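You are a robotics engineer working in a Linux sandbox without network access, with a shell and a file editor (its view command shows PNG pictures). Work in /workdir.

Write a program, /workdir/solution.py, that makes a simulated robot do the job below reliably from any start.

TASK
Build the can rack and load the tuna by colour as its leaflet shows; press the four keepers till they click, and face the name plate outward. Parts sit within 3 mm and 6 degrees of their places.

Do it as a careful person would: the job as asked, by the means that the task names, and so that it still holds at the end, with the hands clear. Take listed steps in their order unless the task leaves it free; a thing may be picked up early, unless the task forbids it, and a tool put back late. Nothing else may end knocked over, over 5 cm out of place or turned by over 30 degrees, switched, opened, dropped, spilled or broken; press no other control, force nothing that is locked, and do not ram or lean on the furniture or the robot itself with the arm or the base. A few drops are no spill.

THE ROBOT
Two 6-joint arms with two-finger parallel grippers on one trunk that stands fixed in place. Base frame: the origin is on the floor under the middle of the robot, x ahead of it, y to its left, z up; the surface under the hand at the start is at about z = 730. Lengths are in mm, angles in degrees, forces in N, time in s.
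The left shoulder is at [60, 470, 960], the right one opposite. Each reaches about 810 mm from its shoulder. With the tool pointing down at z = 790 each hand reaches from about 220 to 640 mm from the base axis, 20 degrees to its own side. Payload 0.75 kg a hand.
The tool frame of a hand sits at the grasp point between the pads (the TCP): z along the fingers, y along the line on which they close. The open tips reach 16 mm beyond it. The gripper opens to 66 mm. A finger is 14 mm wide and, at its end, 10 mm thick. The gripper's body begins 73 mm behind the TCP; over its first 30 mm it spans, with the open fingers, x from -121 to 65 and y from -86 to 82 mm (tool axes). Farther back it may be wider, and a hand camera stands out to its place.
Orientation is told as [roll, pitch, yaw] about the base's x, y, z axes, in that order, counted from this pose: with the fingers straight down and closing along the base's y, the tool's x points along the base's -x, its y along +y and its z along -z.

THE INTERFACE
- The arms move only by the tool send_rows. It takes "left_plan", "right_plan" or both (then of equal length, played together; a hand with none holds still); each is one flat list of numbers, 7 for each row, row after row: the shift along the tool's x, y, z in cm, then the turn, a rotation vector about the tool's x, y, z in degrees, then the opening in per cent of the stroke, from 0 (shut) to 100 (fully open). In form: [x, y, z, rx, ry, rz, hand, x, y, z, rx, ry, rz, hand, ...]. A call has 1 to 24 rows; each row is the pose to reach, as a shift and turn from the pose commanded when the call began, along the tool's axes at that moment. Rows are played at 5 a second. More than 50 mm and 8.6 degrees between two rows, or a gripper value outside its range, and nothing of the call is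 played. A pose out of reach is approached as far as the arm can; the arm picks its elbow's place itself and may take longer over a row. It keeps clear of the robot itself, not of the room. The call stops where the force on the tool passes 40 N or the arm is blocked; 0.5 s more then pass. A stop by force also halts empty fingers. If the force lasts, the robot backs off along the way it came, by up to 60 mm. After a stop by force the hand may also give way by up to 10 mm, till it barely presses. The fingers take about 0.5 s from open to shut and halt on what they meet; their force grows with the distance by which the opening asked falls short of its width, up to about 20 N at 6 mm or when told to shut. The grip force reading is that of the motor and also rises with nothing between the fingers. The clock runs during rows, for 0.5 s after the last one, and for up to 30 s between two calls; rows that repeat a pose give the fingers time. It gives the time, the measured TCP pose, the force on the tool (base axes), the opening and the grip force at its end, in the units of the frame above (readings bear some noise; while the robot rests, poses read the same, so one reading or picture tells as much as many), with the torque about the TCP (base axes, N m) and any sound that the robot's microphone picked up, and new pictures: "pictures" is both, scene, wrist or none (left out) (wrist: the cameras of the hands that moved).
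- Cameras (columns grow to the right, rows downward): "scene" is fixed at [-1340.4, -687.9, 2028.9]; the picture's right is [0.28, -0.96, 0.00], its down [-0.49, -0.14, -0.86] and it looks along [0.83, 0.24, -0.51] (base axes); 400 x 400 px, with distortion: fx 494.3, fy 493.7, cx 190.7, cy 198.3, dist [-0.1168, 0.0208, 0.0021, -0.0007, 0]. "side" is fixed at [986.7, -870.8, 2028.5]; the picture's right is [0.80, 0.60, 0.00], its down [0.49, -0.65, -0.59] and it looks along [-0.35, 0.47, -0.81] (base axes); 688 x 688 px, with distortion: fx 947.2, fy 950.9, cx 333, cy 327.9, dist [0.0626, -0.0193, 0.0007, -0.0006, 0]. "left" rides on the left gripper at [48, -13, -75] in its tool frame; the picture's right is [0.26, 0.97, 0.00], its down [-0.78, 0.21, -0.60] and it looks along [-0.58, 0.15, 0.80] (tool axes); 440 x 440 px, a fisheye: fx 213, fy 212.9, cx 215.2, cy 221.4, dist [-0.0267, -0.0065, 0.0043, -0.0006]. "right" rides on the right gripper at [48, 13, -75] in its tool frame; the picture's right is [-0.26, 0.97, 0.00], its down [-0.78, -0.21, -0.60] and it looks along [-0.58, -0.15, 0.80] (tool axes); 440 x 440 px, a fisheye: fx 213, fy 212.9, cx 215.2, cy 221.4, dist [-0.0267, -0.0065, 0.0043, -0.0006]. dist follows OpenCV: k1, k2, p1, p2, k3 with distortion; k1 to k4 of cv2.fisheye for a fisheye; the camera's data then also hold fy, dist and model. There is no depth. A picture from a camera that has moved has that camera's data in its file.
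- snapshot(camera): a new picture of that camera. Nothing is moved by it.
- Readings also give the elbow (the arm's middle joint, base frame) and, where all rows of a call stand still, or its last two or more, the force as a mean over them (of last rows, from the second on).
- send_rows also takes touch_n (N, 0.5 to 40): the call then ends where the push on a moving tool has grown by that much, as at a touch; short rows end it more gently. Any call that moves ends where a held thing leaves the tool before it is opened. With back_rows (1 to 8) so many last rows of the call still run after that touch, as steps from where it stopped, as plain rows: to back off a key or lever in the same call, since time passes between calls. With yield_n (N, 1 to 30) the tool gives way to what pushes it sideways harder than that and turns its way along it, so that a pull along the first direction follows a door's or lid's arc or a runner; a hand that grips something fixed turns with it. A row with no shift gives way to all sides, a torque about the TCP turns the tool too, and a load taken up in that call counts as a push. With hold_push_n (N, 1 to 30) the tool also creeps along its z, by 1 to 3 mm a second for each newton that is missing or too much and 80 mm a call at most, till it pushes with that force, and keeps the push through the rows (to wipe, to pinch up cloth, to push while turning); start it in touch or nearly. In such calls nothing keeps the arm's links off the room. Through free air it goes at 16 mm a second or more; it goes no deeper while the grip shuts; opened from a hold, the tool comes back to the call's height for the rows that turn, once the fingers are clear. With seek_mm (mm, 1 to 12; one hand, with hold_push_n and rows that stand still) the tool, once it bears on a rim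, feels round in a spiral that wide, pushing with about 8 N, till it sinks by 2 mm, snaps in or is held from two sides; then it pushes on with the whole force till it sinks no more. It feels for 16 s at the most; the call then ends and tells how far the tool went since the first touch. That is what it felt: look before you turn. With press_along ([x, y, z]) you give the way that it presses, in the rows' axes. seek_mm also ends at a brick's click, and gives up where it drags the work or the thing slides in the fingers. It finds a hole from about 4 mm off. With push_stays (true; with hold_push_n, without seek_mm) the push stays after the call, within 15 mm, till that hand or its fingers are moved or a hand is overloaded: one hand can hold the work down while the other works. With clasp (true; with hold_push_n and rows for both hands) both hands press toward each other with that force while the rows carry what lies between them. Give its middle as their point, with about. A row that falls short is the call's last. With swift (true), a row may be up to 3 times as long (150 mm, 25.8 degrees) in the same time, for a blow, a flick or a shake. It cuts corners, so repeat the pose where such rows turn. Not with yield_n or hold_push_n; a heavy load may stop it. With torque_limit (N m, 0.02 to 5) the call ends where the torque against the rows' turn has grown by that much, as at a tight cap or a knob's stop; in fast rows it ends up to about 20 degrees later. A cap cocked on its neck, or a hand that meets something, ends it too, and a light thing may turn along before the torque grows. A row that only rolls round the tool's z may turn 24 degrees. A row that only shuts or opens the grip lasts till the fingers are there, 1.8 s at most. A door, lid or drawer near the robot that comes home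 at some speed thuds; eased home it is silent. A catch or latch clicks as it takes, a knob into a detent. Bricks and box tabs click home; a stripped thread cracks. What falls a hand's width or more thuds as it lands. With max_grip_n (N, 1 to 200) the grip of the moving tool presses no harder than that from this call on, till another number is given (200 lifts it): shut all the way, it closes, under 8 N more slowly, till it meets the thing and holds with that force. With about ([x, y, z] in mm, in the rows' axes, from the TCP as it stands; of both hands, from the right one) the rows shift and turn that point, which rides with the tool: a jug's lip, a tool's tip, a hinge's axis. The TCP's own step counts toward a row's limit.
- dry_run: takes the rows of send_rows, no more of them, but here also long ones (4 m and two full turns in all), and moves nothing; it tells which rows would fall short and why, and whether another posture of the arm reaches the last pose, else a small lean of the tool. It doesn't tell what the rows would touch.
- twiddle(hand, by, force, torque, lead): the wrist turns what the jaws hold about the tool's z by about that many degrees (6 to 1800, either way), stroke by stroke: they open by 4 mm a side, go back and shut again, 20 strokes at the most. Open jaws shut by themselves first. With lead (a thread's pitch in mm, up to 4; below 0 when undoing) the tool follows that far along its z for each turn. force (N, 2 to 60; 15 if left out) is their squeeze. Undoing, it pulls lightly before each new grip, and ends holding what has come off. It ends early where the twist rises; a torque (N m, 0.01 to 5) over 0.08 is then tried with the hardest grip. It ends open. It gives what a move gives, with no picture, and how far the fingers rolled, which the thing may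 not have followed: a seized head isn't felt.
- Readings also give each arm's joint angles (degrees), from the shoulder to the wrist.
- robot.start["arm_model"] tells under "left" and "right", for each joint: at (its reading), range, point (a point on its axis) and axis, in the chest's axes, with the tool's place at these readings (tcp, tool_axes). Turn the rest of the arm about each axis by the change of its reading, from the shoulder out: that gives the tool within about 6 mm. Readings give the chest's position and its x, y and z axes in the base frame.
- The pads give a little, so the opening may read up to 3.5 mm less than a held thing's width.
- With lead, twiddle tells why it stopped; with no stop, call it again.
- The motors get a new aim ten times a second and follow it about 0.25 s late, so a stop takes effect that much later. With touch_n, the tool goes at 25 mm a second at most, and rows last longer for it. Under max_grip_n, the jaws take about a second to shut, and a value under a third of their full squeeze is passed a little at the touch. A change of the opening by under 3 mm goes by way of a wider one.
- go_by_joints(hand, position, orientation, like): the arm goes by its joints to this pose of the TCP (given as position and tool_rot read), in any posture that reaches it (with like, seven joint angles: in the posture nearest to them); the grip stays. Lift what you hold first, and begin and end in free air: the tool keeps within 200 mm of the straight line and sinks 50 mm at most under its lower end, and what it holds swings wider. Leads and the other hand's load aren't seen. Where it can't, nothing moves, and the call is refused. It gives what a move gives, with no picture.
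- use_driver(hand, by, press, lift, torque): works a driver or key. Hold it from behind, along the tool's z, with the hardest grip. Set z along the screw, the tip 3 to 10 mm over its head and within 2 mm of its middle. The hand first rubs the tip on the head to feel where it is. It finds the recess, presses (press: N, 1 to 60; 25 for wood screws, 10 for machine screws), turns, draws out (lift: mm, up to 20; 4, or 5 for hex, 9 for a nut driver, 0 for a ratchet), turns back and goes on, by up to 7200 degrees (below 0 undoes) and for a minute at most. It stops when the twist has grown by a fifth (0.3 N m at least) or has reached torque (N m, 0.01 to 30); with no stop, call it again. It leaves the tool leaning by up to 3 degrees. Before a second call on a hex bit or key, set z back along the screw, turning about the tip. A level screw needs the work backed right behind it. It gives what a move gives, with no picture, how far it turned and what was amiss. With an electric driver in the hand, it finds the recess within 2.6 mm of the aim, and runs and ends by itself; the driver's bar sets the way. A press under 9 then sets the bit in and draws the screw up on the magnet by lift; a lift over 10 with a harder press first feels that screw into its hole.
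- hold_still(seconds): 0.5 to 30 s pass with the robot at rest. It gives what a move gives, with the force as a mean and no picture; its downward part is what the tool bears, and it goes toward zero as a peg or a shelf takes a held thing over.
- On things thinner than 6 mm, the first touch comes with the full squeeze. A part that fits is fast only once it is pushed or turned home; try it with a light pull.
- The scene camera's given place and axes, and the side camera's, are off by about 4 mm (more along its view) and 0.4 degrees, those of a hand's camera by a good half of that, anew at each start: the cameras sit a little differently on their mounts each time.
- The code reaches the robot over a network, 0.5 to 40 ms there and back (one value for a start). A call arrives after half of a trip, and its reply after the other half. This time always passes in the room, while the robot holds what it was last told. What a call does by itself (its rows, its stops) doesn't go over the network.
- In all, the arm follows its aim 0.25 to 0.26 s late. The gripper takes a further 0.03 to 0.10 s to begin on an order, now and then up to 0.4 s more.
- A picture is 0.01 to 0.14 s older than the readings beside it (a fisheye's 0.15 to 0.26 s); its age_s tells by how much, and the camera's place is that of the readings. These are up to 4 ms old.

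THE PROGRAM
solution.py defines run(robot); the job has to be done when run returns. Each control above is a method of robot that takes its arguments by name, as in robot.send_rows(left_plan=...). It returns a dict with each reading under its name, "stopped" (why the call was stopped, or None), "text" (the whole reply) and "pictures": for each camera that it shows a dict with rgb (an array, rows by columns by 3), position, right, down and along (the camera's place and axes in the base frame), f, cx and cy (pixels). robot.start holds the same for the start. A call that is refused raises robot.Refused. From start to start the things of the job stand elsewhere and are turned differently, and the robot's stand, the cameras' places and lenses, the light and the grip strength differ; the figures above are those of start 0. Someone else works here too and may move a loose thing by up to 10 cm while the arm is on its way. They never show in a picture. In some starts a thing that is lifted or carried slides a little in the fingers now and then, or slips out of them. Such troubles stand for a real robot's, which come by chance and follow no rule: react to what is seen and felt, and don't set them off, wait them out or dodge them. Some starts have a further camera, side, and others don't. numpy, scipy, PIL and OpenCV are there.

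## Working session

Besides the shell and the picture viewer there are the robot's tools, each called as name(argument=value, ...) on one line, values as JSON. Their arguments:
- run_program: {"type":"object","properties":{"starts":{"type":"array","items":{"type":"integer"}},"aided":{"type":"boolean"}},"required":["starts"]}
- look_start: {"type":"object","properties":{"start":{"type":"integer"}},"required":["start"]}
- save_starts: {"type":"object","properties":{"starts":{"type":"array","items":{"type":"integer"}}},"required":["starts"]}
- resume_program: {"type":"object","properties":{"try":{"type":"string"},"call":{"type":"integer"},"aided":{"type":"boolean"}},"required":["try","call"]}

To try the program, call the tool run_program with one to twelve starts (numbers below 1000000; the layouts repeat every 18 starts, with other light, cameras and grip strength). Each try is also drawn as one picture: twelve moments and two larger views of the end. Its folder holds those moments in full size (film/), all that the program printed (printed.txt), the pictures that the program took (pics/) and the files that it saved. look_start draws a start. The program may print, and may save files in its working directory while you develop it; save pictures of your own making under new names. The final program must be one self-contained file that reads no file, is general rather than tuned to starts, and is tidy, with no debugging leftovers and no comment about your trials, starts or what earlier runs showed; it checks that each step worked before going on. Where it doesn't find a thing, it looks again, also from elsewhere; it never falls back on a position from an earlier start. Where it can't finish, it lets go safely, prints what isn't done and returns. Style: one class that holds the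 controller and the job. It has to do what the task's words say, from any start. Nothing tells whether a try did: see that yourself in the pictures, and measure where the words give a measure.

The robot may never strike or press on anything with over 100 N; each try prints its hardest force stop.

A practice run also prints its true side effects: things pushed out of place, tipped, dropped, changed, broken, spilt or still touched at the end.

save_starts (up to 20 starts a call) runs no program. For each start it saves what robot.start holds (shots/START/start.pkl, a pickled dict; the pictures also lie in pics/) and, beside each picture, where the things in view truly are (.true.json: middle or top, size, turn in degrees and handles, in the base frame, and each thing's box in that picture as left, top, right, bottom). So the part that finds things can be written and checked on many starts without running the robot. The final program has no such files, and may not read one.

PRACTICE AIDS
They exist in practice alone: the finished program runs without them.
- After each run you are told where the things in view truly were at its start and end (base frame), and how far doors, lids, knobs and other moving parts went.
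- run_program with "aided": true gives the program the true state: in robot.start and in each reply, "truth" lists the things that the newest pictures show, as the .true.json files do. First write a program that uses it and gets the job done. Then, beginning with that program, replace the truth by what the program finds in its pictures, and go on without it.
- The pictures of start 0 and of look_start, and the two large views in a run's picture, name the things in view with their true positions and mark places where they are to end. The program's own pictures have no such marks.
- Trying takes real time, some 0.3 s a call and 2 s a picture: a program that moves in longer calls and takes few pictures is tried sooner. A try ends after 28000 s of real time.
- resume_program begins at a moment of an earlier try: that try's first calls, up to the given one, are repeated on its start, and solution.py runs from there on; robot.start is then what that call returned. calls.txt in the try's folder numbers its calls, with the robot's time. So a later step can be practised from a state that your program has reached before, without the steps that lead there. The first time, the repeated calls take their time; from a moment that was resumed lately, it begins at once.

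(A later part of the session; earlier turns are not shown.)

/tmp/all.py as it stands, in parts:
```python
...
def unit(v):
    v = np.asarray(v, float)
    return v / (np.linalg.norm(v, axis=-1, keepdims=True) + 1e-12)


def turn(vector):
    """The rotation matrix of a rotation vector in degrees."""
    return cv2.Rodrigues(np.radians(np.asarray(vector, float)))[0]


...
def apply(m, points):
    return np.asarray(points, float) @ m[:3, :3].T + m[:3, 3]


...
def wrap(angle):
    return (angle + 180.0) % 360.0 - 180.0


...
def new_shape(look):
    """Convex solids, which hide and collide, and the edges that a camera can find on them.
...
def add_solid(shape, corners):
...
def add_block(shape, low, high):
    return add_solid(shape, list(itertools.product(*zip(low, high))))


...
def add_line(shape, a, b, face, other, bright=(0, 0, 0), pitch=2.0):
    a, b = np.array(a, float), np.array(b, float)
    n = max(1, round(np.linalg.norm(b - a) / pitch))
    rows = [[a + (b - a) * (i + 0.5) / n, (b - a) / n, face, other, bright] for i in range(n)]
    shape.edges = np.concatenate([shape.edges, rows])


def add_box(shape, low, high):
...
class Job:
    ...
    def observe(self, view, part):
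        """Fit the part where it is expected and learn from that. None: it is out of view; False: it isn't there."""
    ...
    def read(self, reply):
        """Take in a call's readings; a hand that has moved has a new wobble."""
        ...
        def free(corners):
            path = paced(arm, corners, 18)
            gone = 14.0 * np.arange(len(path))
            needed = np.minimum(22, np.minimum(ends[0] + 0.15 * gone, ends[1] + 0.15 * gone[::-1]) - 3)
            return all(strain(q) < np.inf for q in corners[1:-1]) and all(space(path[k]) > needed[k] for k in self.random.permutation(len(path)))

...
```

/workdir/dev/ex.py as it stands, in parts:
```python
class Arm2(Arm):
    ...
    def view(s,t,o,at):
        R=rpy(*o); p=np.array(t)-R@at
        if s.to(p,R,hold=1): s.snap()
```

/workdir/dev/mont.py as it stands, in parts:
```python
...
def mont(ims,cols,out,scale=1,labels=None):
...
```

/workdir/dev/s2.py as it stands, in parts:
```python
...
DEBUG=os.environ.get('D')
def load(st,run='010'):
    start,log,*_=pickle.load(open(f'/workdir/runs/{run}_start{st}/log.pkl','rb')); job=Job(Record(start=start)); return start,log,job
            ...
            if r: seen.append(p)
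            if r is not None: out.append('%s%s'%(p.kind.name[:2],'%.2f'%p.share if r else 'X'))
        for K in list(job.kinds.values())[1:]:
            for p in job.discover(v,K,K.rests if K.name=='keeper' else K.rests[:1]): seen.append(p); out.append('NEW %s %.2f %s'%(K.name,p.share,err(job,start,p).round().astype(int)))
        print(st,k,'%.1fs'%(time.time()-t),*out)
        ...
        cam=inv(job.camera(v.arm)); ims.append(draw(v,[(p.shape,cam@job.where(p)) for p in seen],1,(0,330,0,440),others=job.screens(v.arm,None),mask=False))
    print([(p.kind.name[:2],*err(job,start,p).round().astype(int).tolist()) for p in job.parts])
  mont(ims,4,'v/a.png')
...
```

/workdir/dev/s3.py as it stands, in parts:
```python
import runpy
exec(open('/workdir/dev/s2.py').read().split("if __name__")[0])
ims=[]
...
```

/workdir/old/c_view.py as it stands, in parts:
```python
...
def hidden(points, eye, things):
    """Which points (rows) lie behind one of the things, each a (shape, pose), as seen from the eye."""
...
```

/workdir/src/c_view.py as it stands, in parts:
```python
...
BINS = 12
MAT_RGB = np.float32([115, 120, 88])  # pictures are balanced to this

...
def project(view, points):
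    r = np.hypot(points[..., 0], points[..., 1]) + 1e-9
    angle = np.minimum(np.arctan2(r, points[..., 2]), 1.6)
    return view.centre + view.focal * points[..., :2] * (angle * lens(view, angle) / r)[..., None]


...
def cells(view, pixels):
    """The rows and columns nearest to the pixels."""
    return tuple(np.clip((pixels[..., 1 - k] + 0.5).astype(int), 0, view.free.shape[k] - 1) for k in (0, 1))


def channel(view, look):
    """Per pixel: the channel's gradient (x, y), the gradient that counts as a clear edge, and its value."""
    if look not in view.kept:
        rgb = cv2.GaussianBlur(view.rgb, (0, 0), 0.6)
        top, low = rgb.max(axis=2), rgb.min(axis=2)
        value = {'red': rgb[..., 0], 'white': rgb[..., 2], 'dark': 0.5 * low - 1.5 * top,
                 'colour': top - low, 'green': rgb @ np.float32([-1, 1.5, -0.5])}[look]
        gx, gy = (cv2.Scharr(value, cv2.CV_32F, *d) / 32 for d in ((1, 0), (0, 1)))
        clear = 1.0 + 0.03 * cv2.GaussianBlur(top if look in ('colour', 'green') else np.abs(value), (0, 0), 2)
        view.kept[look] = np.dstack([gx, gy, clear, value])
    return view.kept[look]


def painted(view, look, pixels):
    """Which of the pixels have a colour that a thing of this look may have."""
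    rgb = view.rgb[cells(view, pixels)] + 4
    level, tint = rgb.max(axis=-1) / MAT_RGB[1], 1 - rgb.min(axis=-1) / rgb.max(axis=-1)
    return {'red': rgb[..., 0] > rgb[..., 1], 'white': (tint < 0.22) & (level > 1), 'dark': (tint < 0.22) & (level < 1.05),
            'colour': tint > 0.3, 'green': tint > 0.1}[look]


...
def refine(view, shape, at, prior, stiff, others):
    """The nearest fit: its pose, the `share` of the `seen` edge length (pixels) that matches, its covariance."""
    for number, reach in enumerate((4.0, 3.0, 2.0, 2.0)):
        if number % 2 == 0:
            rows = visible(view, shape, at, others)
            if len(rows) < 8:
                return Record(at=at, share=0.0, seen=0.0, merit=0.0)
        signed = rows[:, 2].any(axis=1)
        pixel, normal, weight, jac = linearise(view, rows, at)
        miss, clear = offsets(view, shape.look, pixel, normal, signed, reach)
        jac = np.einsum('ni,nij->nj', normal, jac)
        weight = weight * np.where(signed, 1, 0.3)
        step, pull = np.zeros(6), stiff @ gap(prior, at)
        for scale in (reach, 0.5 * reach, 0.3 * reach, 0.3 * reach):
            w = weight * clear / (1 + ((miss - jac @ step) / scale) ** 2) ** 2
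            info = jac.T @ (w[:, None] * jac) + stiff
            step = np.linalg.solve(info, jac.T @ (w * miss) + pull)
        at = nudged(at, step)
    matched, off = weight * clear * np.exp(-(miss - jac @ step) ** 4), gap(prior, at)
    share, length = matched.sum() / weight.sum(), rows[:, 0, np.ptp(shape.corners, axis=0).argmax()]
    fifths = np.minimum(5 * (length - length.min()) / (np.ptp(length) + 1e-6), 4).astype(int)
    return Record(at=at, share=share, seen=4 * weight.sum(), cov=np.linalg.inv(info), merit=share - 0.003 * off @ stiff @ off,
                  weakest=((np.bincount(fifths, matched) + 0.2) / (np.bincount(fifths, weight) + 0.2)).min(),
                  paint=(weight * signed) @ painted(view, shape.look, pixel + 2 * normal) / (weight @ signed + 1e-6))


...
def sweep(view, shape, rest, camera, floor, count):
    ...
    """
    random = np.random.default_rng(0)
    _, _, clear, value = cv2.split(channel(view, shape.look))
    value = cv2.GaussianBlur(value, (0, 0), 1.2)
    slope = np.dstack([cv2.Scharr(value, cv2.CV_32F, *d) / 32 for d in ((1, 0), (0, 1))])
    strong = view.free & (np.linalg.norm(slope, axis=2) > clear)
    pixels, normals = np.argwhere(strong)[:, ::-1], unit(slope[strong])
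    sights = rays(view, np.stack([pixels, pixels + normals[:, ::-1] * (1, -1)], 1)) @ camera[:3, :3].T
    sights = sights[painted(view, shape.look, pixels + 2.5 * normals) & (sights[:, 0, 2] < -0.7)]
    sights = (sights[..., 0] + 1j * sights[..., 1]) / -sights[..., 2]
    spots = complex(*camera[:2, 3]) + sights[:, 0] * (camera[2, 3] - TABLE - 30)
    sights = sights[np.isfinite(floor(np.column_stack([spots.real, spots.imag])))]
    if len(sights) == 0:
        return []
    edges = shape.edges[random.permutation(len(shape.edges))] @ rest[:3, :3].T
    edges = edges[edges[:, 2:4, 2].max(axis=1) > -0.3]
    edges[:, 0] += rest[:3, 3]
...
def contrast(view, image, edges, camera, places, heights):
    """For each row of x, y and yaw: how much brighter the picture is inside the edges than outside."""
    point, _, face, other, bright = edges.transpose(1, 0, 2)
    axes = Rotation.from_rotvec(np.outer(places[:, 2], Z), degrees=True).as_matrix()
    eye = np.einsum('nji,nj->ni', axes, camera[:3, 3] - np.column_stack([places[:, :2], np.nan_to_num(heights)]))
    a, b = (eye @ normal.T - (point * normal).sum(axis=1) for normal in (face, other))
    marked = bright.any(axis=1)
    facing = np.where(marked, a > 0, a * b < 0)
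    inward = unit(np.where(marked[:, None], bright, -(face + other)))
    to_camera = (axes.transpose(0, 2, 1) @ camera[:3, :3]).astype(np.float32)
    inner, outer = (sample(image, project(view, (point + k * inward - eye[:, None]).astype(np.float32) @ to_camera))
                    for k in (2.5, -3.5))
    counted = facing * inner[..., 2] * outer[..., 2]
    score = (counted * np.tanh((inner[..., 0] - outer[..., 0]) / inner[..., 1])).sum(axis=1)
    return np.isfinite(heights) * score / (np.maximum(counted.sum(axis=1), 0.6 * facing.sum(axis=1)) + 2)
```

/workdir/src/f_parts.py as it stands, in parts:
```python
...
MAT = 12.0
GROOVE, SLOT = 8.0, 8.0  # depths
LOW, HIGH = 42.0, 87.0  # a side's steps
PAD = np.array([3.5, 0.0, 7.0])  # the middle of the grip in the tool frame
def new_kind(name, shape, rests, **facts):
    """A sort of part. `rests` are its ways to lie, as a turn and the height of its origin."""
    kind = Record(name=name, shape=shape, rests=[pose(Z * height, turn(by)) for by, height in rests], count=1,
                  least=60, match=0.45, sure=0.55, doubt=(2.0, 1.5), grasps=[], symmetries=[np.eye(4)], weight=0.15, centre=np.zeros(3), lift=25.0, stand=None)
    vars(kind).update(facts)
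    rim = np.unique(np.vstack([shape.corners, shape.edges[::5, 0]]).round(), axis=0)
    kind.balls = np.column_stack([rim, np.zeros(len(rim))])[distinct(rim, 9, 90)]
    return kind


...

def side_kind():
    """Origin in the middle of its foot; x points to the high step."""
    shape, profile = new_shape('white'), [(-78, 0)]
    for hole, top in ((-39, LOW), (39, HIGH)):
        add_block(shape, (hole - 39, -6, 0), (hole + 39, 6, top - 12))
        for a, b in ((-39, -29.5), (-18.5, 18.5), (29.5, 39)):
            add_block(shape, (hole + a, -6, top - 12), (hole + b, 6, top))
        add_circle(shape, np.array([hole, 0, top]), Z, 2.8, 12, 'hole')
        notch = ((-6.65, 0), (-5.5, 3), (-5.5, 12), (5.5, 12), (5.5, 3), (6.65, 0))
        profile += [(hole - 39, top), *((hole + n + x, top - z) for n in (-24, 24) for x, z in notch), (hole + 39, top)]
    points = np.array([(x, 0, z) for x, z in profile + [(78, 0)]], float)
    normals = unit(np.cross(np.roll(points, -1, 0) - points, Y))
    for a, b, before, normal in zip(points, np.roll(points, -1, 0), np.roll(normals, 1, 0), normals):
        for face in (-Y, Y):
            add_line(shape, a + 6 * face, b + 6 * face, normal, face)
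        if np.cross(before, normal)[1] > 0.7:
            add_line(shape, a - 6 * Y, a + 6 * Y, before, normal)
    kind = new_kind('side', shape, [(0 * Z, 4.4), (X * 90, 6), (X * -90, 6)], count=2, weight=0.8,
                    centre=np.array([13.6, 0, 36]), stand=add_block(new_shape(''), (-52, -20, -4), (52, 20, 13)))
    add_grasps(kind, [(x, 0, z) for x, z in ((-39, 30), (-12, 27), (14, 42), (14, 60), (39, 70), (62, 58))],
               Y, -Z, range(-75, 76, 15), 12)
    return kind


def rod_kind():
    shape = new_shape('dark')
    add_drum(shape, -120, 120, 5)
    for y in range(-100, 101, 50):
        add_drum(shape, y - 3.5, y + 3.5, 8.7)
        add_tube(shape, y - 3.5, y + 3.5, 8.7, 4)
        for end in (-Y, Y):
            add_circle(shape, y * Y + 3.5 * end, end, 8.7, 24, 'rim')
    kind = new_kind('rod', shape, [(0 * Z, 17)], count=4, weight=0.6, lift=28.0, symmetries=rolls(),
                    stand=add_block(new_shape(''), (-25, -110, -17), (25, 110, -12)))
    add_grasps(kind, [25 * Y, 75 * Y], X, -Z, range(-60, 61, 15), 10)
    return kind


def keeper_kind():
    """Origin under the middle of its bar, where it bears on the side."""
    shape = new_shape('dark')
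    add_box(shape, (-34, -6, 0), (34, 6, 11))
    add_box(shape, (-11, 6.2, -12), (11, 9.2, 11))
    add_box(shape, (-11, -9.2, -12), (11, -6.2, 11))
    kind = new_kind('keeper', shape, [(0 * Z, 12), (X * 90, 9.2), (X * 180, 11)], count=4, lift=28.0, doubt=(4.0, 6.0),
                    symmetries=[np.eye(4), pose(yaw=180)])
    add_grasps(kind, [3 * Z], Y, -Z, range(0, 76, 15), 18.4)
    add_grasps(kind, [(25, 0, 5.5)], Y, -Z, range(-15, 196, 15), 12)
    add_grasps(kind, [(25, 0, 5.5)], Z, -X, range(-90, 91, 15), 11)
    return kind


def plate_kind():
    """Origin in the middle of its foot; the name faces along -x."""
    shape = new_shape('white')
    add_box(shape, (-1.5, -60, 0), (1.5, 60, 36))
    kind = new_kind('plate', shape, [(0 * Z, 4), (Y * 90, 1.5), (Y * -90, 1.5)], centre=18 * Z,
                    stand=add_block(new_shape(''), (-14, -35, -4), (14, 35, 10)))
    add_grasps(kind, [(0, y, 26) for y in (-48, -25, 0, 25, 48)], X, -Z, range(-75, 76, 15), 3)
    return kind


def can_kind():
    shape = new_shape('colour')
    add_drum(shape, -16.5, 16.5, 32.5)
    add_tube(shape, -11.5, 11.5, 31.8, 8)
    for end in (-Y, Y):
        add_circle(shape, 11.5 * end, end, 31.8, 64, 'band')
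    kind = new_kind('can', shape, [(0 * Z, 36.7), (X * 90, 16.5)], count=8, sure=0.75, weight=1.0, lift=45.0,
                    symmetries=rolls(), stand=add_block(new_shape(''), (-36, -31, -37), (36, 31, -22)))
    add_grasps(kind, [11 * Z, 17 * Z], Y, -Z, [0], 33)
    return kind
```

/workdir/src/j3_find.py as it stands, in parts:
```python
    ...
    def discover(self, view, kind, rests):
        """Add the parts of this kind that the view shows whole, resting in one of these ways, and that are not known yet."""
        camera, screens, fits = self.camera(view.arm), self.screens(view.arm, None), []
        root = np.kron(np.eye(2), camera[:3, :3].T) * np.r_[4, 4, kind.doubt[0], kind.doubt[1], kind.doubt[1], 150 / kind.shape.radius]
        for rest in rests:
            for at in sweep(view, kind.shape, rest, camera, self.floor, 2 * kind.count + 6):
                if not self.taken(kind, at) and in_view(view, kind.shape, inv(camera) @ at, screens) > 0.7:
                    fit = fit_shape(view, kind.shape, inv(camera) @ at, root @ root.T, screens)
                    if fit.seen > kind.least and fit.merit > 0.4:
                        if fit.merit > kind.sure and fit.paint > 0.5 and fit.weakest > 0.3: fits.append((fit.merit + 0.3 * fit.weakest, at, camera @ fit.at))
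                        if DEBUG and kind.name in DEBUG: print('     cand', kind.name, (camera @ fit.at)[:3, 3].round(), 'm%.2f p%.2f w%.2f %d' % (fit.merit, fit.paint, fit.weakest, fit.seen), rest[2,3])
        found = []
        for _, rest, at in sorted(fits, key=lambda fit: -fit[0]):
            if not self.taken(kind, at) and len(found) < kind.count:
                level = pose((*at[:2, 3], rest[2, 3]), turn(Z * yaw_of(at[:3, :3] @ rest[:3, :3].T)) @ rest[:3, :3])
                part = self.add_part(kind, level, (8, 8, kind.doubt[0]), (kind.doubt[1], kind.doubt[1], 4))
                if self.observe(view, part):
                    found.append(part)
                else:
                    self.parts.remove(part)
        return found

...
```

View /workdir/v/b.png

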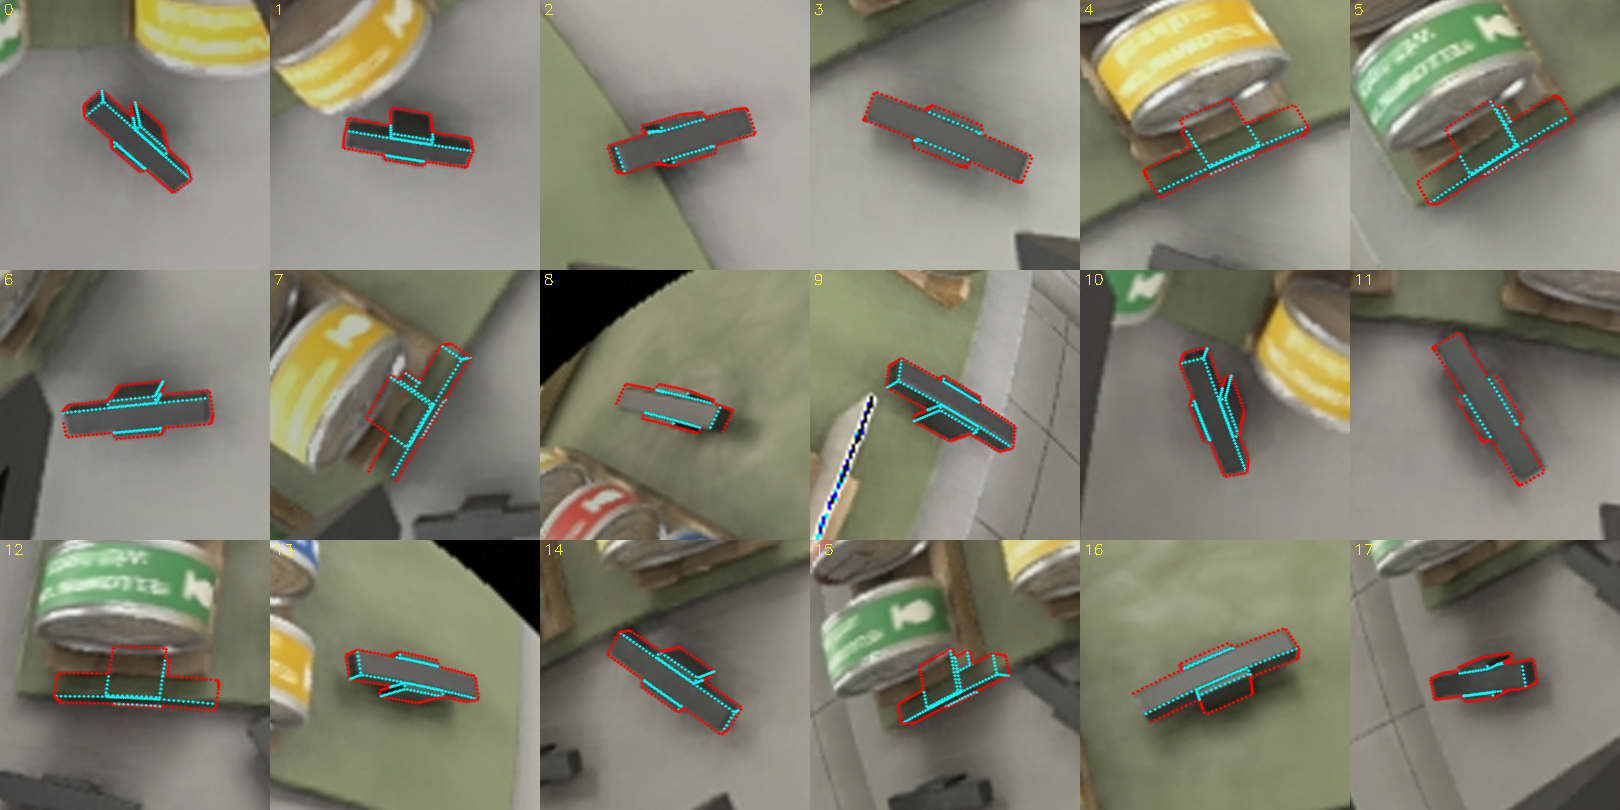

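```bash
cd /workdir && python - <<'EOF'
s=open('/workdir/src/c_view.py').read()
s=s.replace("""'dark': 0.5 * low - 1.5 * top,
                 'colour'""","""'black': -top, 'dark': -top - 260 * (top - low) / (top + 40),
                 'colour'""")
s=s.replace("""    return {'red': rgb[..., 0] > rgb[..., 1], 'white': (tint < 0.22) & (level > 1), 'dark': (tint < 0.22) & (level < 1.05),
            'colour': tint > 0.3, 'green': tint > 0.1}[look]
""","""    return {'white': (tint < 0.25) & (level > 1), 'dark': (tint < 0.18) & (level < 1.15)}.get(look, tint > 0.25)


def label_colour(view, label, at, others):
    \"\"\"The name of the colour at the label's points (with their normals) that face the camera, if it has one.\"\"\"
    points, normals = apply(at, label[:, 0]), label[:, 1] @ at[:3, :3].T
    rows, cols = cells(view, project(view, points))
    shown = ((normals * unit(points)).sum(axis=1) < -0.2) & view.free[rows, cols] & ~hidden(points, others)
    if shown.sum() < 12:
        return None
    hue, tint, _ = cv2.cvtColor(view.rgb[None, rows[shown], cols[shown]], cv2.COLOR_RGB2HSV)[0].T
    votes = {name: np.mean((np.abs(wrap(hue - middle)) < 25) & (tint > 0.3)) for name, middle in HUES.items()}
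    return max(votes, key=votes.get) if max(votes.values()) > 0.3 else None
""")
s=s.replace("""MAT_RGB =""","""HUES = {'red': 355, 'yellow': 48, 'green': 130, 'blue': 218}
MAT_RGB =""")
s=s.replace("painted(view, shape.look, pixel + 2 * normal)","painted(view, shape.look, pixel + 1.5 * normal)").replace("pixels + 2.5 * normals","pixels + 1.5 * normals").replace("for k in (2.5, -3.5))","for k in (1.8, -3.5))")
open('/workdir/src/c_view.py','w').write(s)
s=open('/workdir/src/e_hand.py').read()
s=s.replace("""    shape = new_shape('dark')
    for side in (-1, 1):
        lines""","""    shape = new_shape('black')
    for side in (-1, 1):
        lines""")
open('/workdir/src/e_hand.py','w').write(s)
s=open('/workdir/src/f_parts.py').read()
s=s.replace("doubt=(2.0, 1.5), grasps","doubt=(2.0, 1.5), paint=0.6, label=None, grasps")
s=s.replace("lift=28.0, doubt=(4.0, 6.0),","lift=28.0, doubt=(4.0, 6.0), paint=0.85,")
s=s.replace("""    add_box(shape, (-1.5, -60, 0), (1.5, 60, 36))
""","""    add_box(shape, (-1.5, -60, 0), (1.5, 60, 36))
    panel = np.array([(-1.5, -PANEL[0], PANEL[1]), (-1.5, -PANEL[0], PANEL[2]), (-1.5, PANEL[0], PANEL[2]), (-1.5, PANEL[0], PANEL[1])])
    for a, b in zip(panel, np.roll(panel, -1, axis=0)):
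        add_line(shape, a, b, -X, -X, unit(np.cross(X, b - a)))
    label = np.array([[(-1.5, y, z), -X] for y in range(-52, 53, 4) for z in (14, 20, 26)])
""").replace("centre=18 * Z,","centre=18 * Z, label=label, paint=0.3,").replace("LOW, HIGH =","PANEL = (57, 9, 33)\nLOW, HIGH =")
s=s.replace("""    kind = new_kind('can', shape,""","""    label = np.array([[31.8 * out + y * Y, out] for out in (turn(Y * a) @ X for a in range(0, 360, 6)) for y in (-9, -3, 3, 9)])
    kind = new_kind('can', shape,""").replace("count=8, sure=0.75,","count=8, sure=0.75, label=label,")
s=s.replace("def side_kind():",'''def surroundings():
    """The pale table round the mat, and the leaflet that leans back behind it, in the mat's frame."""
    shape = new_shape('white')
    for x0, y0, x1, y1 in ((-400, -700, 500, -408), (-400, -408, -168, 408), (168, -408, 500, 408)):
        add_block(shape, (x0, y0, -MAT - 1), (x1, y1, -MAT))
    return add_solid(shape, [(x, y, z) for x, z in ((200, -MAT), (355, 260), (400, 260), (400, -MAT)) for y in (-185, 250)])


def side_kind():''')
open('/workdir/src/f_parts.py','w').write(s)
s=open('/workdir/src/j3_find.py').read()
i=s.index("                    if fit.seen > kind.least and"); j=s.index("        found = []")
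s=s[:i]+'''                    if fit.seen > kind.least and fit.merit > kind.sure and fit.paint > kind.paint and fit.weakest > 0.3:
                        colour = kind.label is None or label_colour(view, kind.label, fit.at, screens)
                        if colour and (kind.name != 'plate' or colour == 'blue'):
                            fits.append((fit.merit + 0.3 * fit.weakest, at, camera @ fit.at, colour))
                    if DEBUG and kind.name in DEBUG and fit.merit > .5: print('     cand', kind.name, (camera @ fit.at)[:3, 3].round(), 'm%.2f p%.2f w%.2f %d' % (fit.merit, fit.paint, fit.weakest, fit.seen), rest[2,3])
'''+s[j:]
s=s.replace("for _, rest, at in sorted","for _, rest, at, colour in sorted").replace("                if self.observe(view, part):","                part.colour = colour\n                if self.observe(view, part):")
s+="        self.fixtures.append(Record(shape=surroundings(), parent=self.mat, local=np.eye(4)))\n"
open('/workdir/src/j3_find.py','w').write(s)
s=open('/workdir/dev/s2.py').read()
s=s.replace("if r is not None: out.append","if r is False: out.append").replace("(K.name,p.share,","(K.name[:3]+(p.colour if K.name=='can' else ''),p.share,").replace("NEW ","+")
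s=s.replace("    print([(p.kind","    print({K:sum(p.kind.name==K for p in job.parts) for K in job.kinds})\n    if 0: print([(p.kind")
open('/workdir/dev/s2.py','w').write(s)
EOF
cat > /tmp/pl.py <<'EOF'
exec(open('/workdir/dev/tools.py').read())
ims=[cv2.imread('/workdir/runs/005_start1/pics/107_left.png')[90:200,100:320]]
for st,k in ((0,5),(9,5),(9,0)):
    log=pickle.load(open(f'/workdir/runs/010_start{st}/log.pkl','rb'))[1]; im=log[k][3]['rgb'][...,::-1]; ims.append(np.ascontiguousarray(im[100:210,200:420] if k else im[100:210,20:240]))
mont(ims,2,'/workdir/v/b.png',3.5)
EOF
python /tmp/pl.py; (D=plate python dev/s2.py 0 1 | cut -c1-250) & (sleep 1; D=plate python dev/s2.py 9 10 | cut -c1-250 > /tmp/o2); wait; cat /tmp/o2
```

```text
     cand plate [360. -31. 734.] m0.51 p0.00 w0.36 62 4.0
0 0 12.4s +canyellow 0.92 [-2  0  1]
0 1 11.1s +canred 0.99 [-6  2  1] +canblue 0.91 [-6  1  1] +canred 0.90 [-5  1  1] +kee 0.73 [ 501 -564  741]
0 2 10.1s +canyellow 1.00 [-6  2  1] +canblue 1.00 [-8  1  0] +kee 0.71 [ 603 -340  754] +kee 0.68 [ 721 -436  741]
0 3 8.9s +cangreen 0.93 [-6  2  0]
0 4 7.6s
     cand plate [483. 149. 746.] m0.50 p0.79 w0.35 171 4.0
     cand plate [481. 151. 746.] m0.51 p0.80 w0.05 84 4.0
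     cand plate [521. 151. 746.] m0.64 p0.76 w0.44 170 4.0
0 5 12.6s +kee 0.81 [ 374 -202  752]
     cand plate [478. 193. 746.] m0.70 p0.76 w0.64 187 4.0
     cand plate [479. 143. 746.] m0.55 p0.71 w0.49 156 4.0
     cand plate [440. 197. 746.] m0.73 p0.81 w0.53 191 4.0
     cand plate [440. 236. 746.] m0.66 p0.69 w0.49 212 4.0
     cand plate [479. 158. 746.] m0.66 p0.82 w0.49 160 4.0
0 6 13.3s +canyellow 0.83 [ 37 432   1]
0 7 11.4s caX +sid 0.95 [-8  0  0]
{'plinth': 1, 'side': 1, 'rod': 0, 'can': 8, 'keeper': 4, 'plate': 0}
     cand plate [275. -24. 746.] m0.61 p0.00 w0.52 83 4.0
     cand plate [268.  54. 734.] m0.60 p0.00 w0.46 74 4.0
     cand plate [276.  66. 746.] m0.54 p0.00 w0.30 80 4.0
     cand plate [268.  34. 734.] m0.57 p0.00 w0.44 78 4.0
     cand plate [268.  80. 734.] m0.51 p0.00 w0.29 76 4.0
1 0 12.8s
1 1 13.5s +canred 0.96 [2 1 1] +canblue 0.90 [1 1 0] +canred 0.91 [3 1 1] +canblue 0.93 [3 1 0] +canyellow 0.91 [2 0 1] +canyellow 0.90 [2 1 1] +kee 0.71 [ 403 -448  741]
1 2 8.2s +kee 0.71 [ 533 -344  753]
1 3 9.7s +cangreen 0.92 [3 2 0] +kee 0.57 [ 305 -462  741]
1 4 6.4s
     cand plate [326.  -4. 746.] m0.71 p0.60 w0.54 237 4.0
     cand plate [429. 227. 746.] m0.60 p0.77 w0.44 143 4.0
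     cand plate [429. 247. 746.] m0.59 p0.71 w0.47 135 4.0
     cand plate [429. 277. 746.] m0.60 p0.78 w0.41 123 4.0
1 5 14.9s +sid 0.70 [2 2 0]
     cand plate [385. 295. 746.] m0.57 p0.79 w0.45 218 4.0
     cand plate [385. 294. 746.] m0.56 p0.78 w0.45 218 4.0
     cand plate [385. 243. 746.] m0.53 p0.73 w0.52 212 4.0
     cand plate [385. 243. 746.] m0.56 p0.75 w0.54 212 4.0
     cand plate [385. 259. 746.] m0.51 p0.83 w0.36 216 4.0
     cand plate [385. 260. 746.] m0.53 p0.83 w0.39 216 4.0
1 6 14.0s
     cand plate [381. 241. 747.] m0.51 p0.36 w0.46 229 4.0
     cand plate [381. 264. 747.] m0.55 p0.37 w0.38 232 4.0
1 7 6.5s +sid 0.79 [1 3 1]
{'plinth': 1, 'side': 2, 'rod': 0, 'can': 7, 'keeper': 3, 'plate': 0}
     cand plate [ 371. -108.  746.] m0.74 p0.74 w0.57 241 4.0
9 0 10.8s
9 1 13.9s +canred 0.96 [3 0 0] +canred 0.95 [3 0 1] +canyellow 0.94 [3 1 1] +canyellow 0.94 [2 0 1] +canblue 0.91 [1 0 0] +kee 0.75 [ 501 -545  740]
9 2 8.5s +kee 0.73 [ 707 -392  741] +kee 0.64 [ 569 -471  752]
9 3 5.9s +cangreen 0.89 [2 2 0]
9 4 5.8s
     cand plate [ 371. -105.  746.] m0.59 p0.57 w0.34 197 4.0
     cand plate [472. 209. 746.] m0.76 p0.84 w0.56 58 4.0
     cand plate [432. 198. 746.] m0.63 p0.74 w0.51 108 4.0
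     cand plate [473. 151. 746.] m0.68 p0.78 w0.65 78 4.0
     cand plate [472. 228. 746.] m0.76 p0.83 w0.68 49 4.0
     cand plate [432. 151. 746.] m0.61 p0.79 w0.57 150 4.0
     cand plate [ 373. -103.  747.] m0.57 p0.46 w0.51 198 4.0
9 5 12.3s
     cand plate [429. 189. 746.] m0.75 p0.78 w0.64 210 4.0
     cand plate [390. 213. 746.] m0.72 p0.77 w0.63 207 4.0
     cand plate [431. 141. 746.] m0.63 p0.75 w0.36 202 4.0
     cand plate [429. 205. 746.] m0.77 p0.85 w0.58 209 4.0
     cand plate [431. 141. 746.] m0.61 p0.75 w0.36 202 4.0
     cand plate [429. 205. 746.] m0.76 p0.84 w0.54 209 4.0
     cand plate [391. 165. 746.] m0.69 p0.74 w0.44 207 4.0
     cand plate [429. 193. 746.] m0.76 p0.80 w0.66 210 4.0
9 6 12.5s
     cand plate [341. 109. 746.] m0.60 p0.80 w0.36 118 4.0
9 7 11.2s +sid 0.84 [ 4 -3  1] +sid 0.72 [ 2 -3  1]
{'plinth': 1, 'side': 2, 'rod': 0, 'can': 6, 'keeper': 3, 'plate': 0}
     cand plate [398.  49. 766.] m0.95 p0.17 w0.88 234 4.0
     cand plate [398.  66. 766.] m0.94 p0.20 w0.84 227 4.0
     cand plate [398.  84. 766.] m0.94 p0.22 w0.88 218 4.0
     cand plate [398.  32. 766.] m0.93 p0.18 w0.82 240 4.0
     cand plate [398.  97. 766.] m0.87 p0.22 w0.61 212 4.0
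     cand plate [398.   3. 766.] m0.94 p0.05 w0.87 245 4.0
     cand plate [325.  44. 746.] m0.76 p0.74 w0.59 249 4.0
10 0 17.6s +canred 0.91 [ 0 -1  1] +canyellow 0.89 [ 1 -1  1]
10 1 10.5s +canblue 0.97 [ 1 -1  0] +canred 0.96 [ 0 -1  1] +canblue 0.91 [ 0 -1  1] +canyellow 0.89 [ 0 -1  1]
10 2 9.6s +kee 0.80 [ 500 -305  752] +kee 0.69 [ 649 -243  741] +kee 0.58 [ 526 -172  753]
10 3 9.9s +cangreen 0.90 [-1  0  1] +kee 0.67 [ 634 -322  742]
10 4 4.9s
     cand plate [325.  43. 746.] m0.72 p0.70 w0.54 240 4.0
     cand plate [273.  45. 746.] m0.58 p0.00 w0.51 88 4.0
     cand plate [431. 295. 746.] m0.62 p0.72 w0.51 134 4.0
     cand plate [431. 266. 746.] m0.58 p0.71 w0.37 146 4.0
     cand plate [431. 248. 746.] m0.53 p0.66 w0.21 154 4.0
     cand plate [265.  57. 734.] m0.64 p0.00 w0.56 84 4.0
     cand plate [265.  31. 734.] m0.62 p0.00 w0.43 84 4.0
     cand plate [265.  72. 734.] m0.60 p0.00 w0.41 84 4.0
10 5 8.5s
     cand plate [390. 289. 746.] m0.54 p0.72 w0.32 159 4.0
     cand plate [390. 289. 746.] m0.56 p0.72 w0.30 157 4.0
     cand plate [389. 305. 746.] m0.66 p0.82 w0.32 163 4.0
     cand plate [350. 361. 746.] m0.68 p0.75 w0.48 213 4.0
     cand plate [390. 305. 746.] m0.68 p0.82 w0.40 162 4.0
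     cand plate [350. 343. 746.] m0.70 p0.82 w0.38 200 4.0
10 6 11.4s +canyellow 0.78 [ 46 427   1]
10 7 10.1s caX +sid 0.80 [ 2 -3  0] +sid 0.76 [ 4 -3  0]
{'plinth': 1, 'side': 2, 'rod': 0, 'can': 8, 'keeper': 4, 'plate': 0}
```

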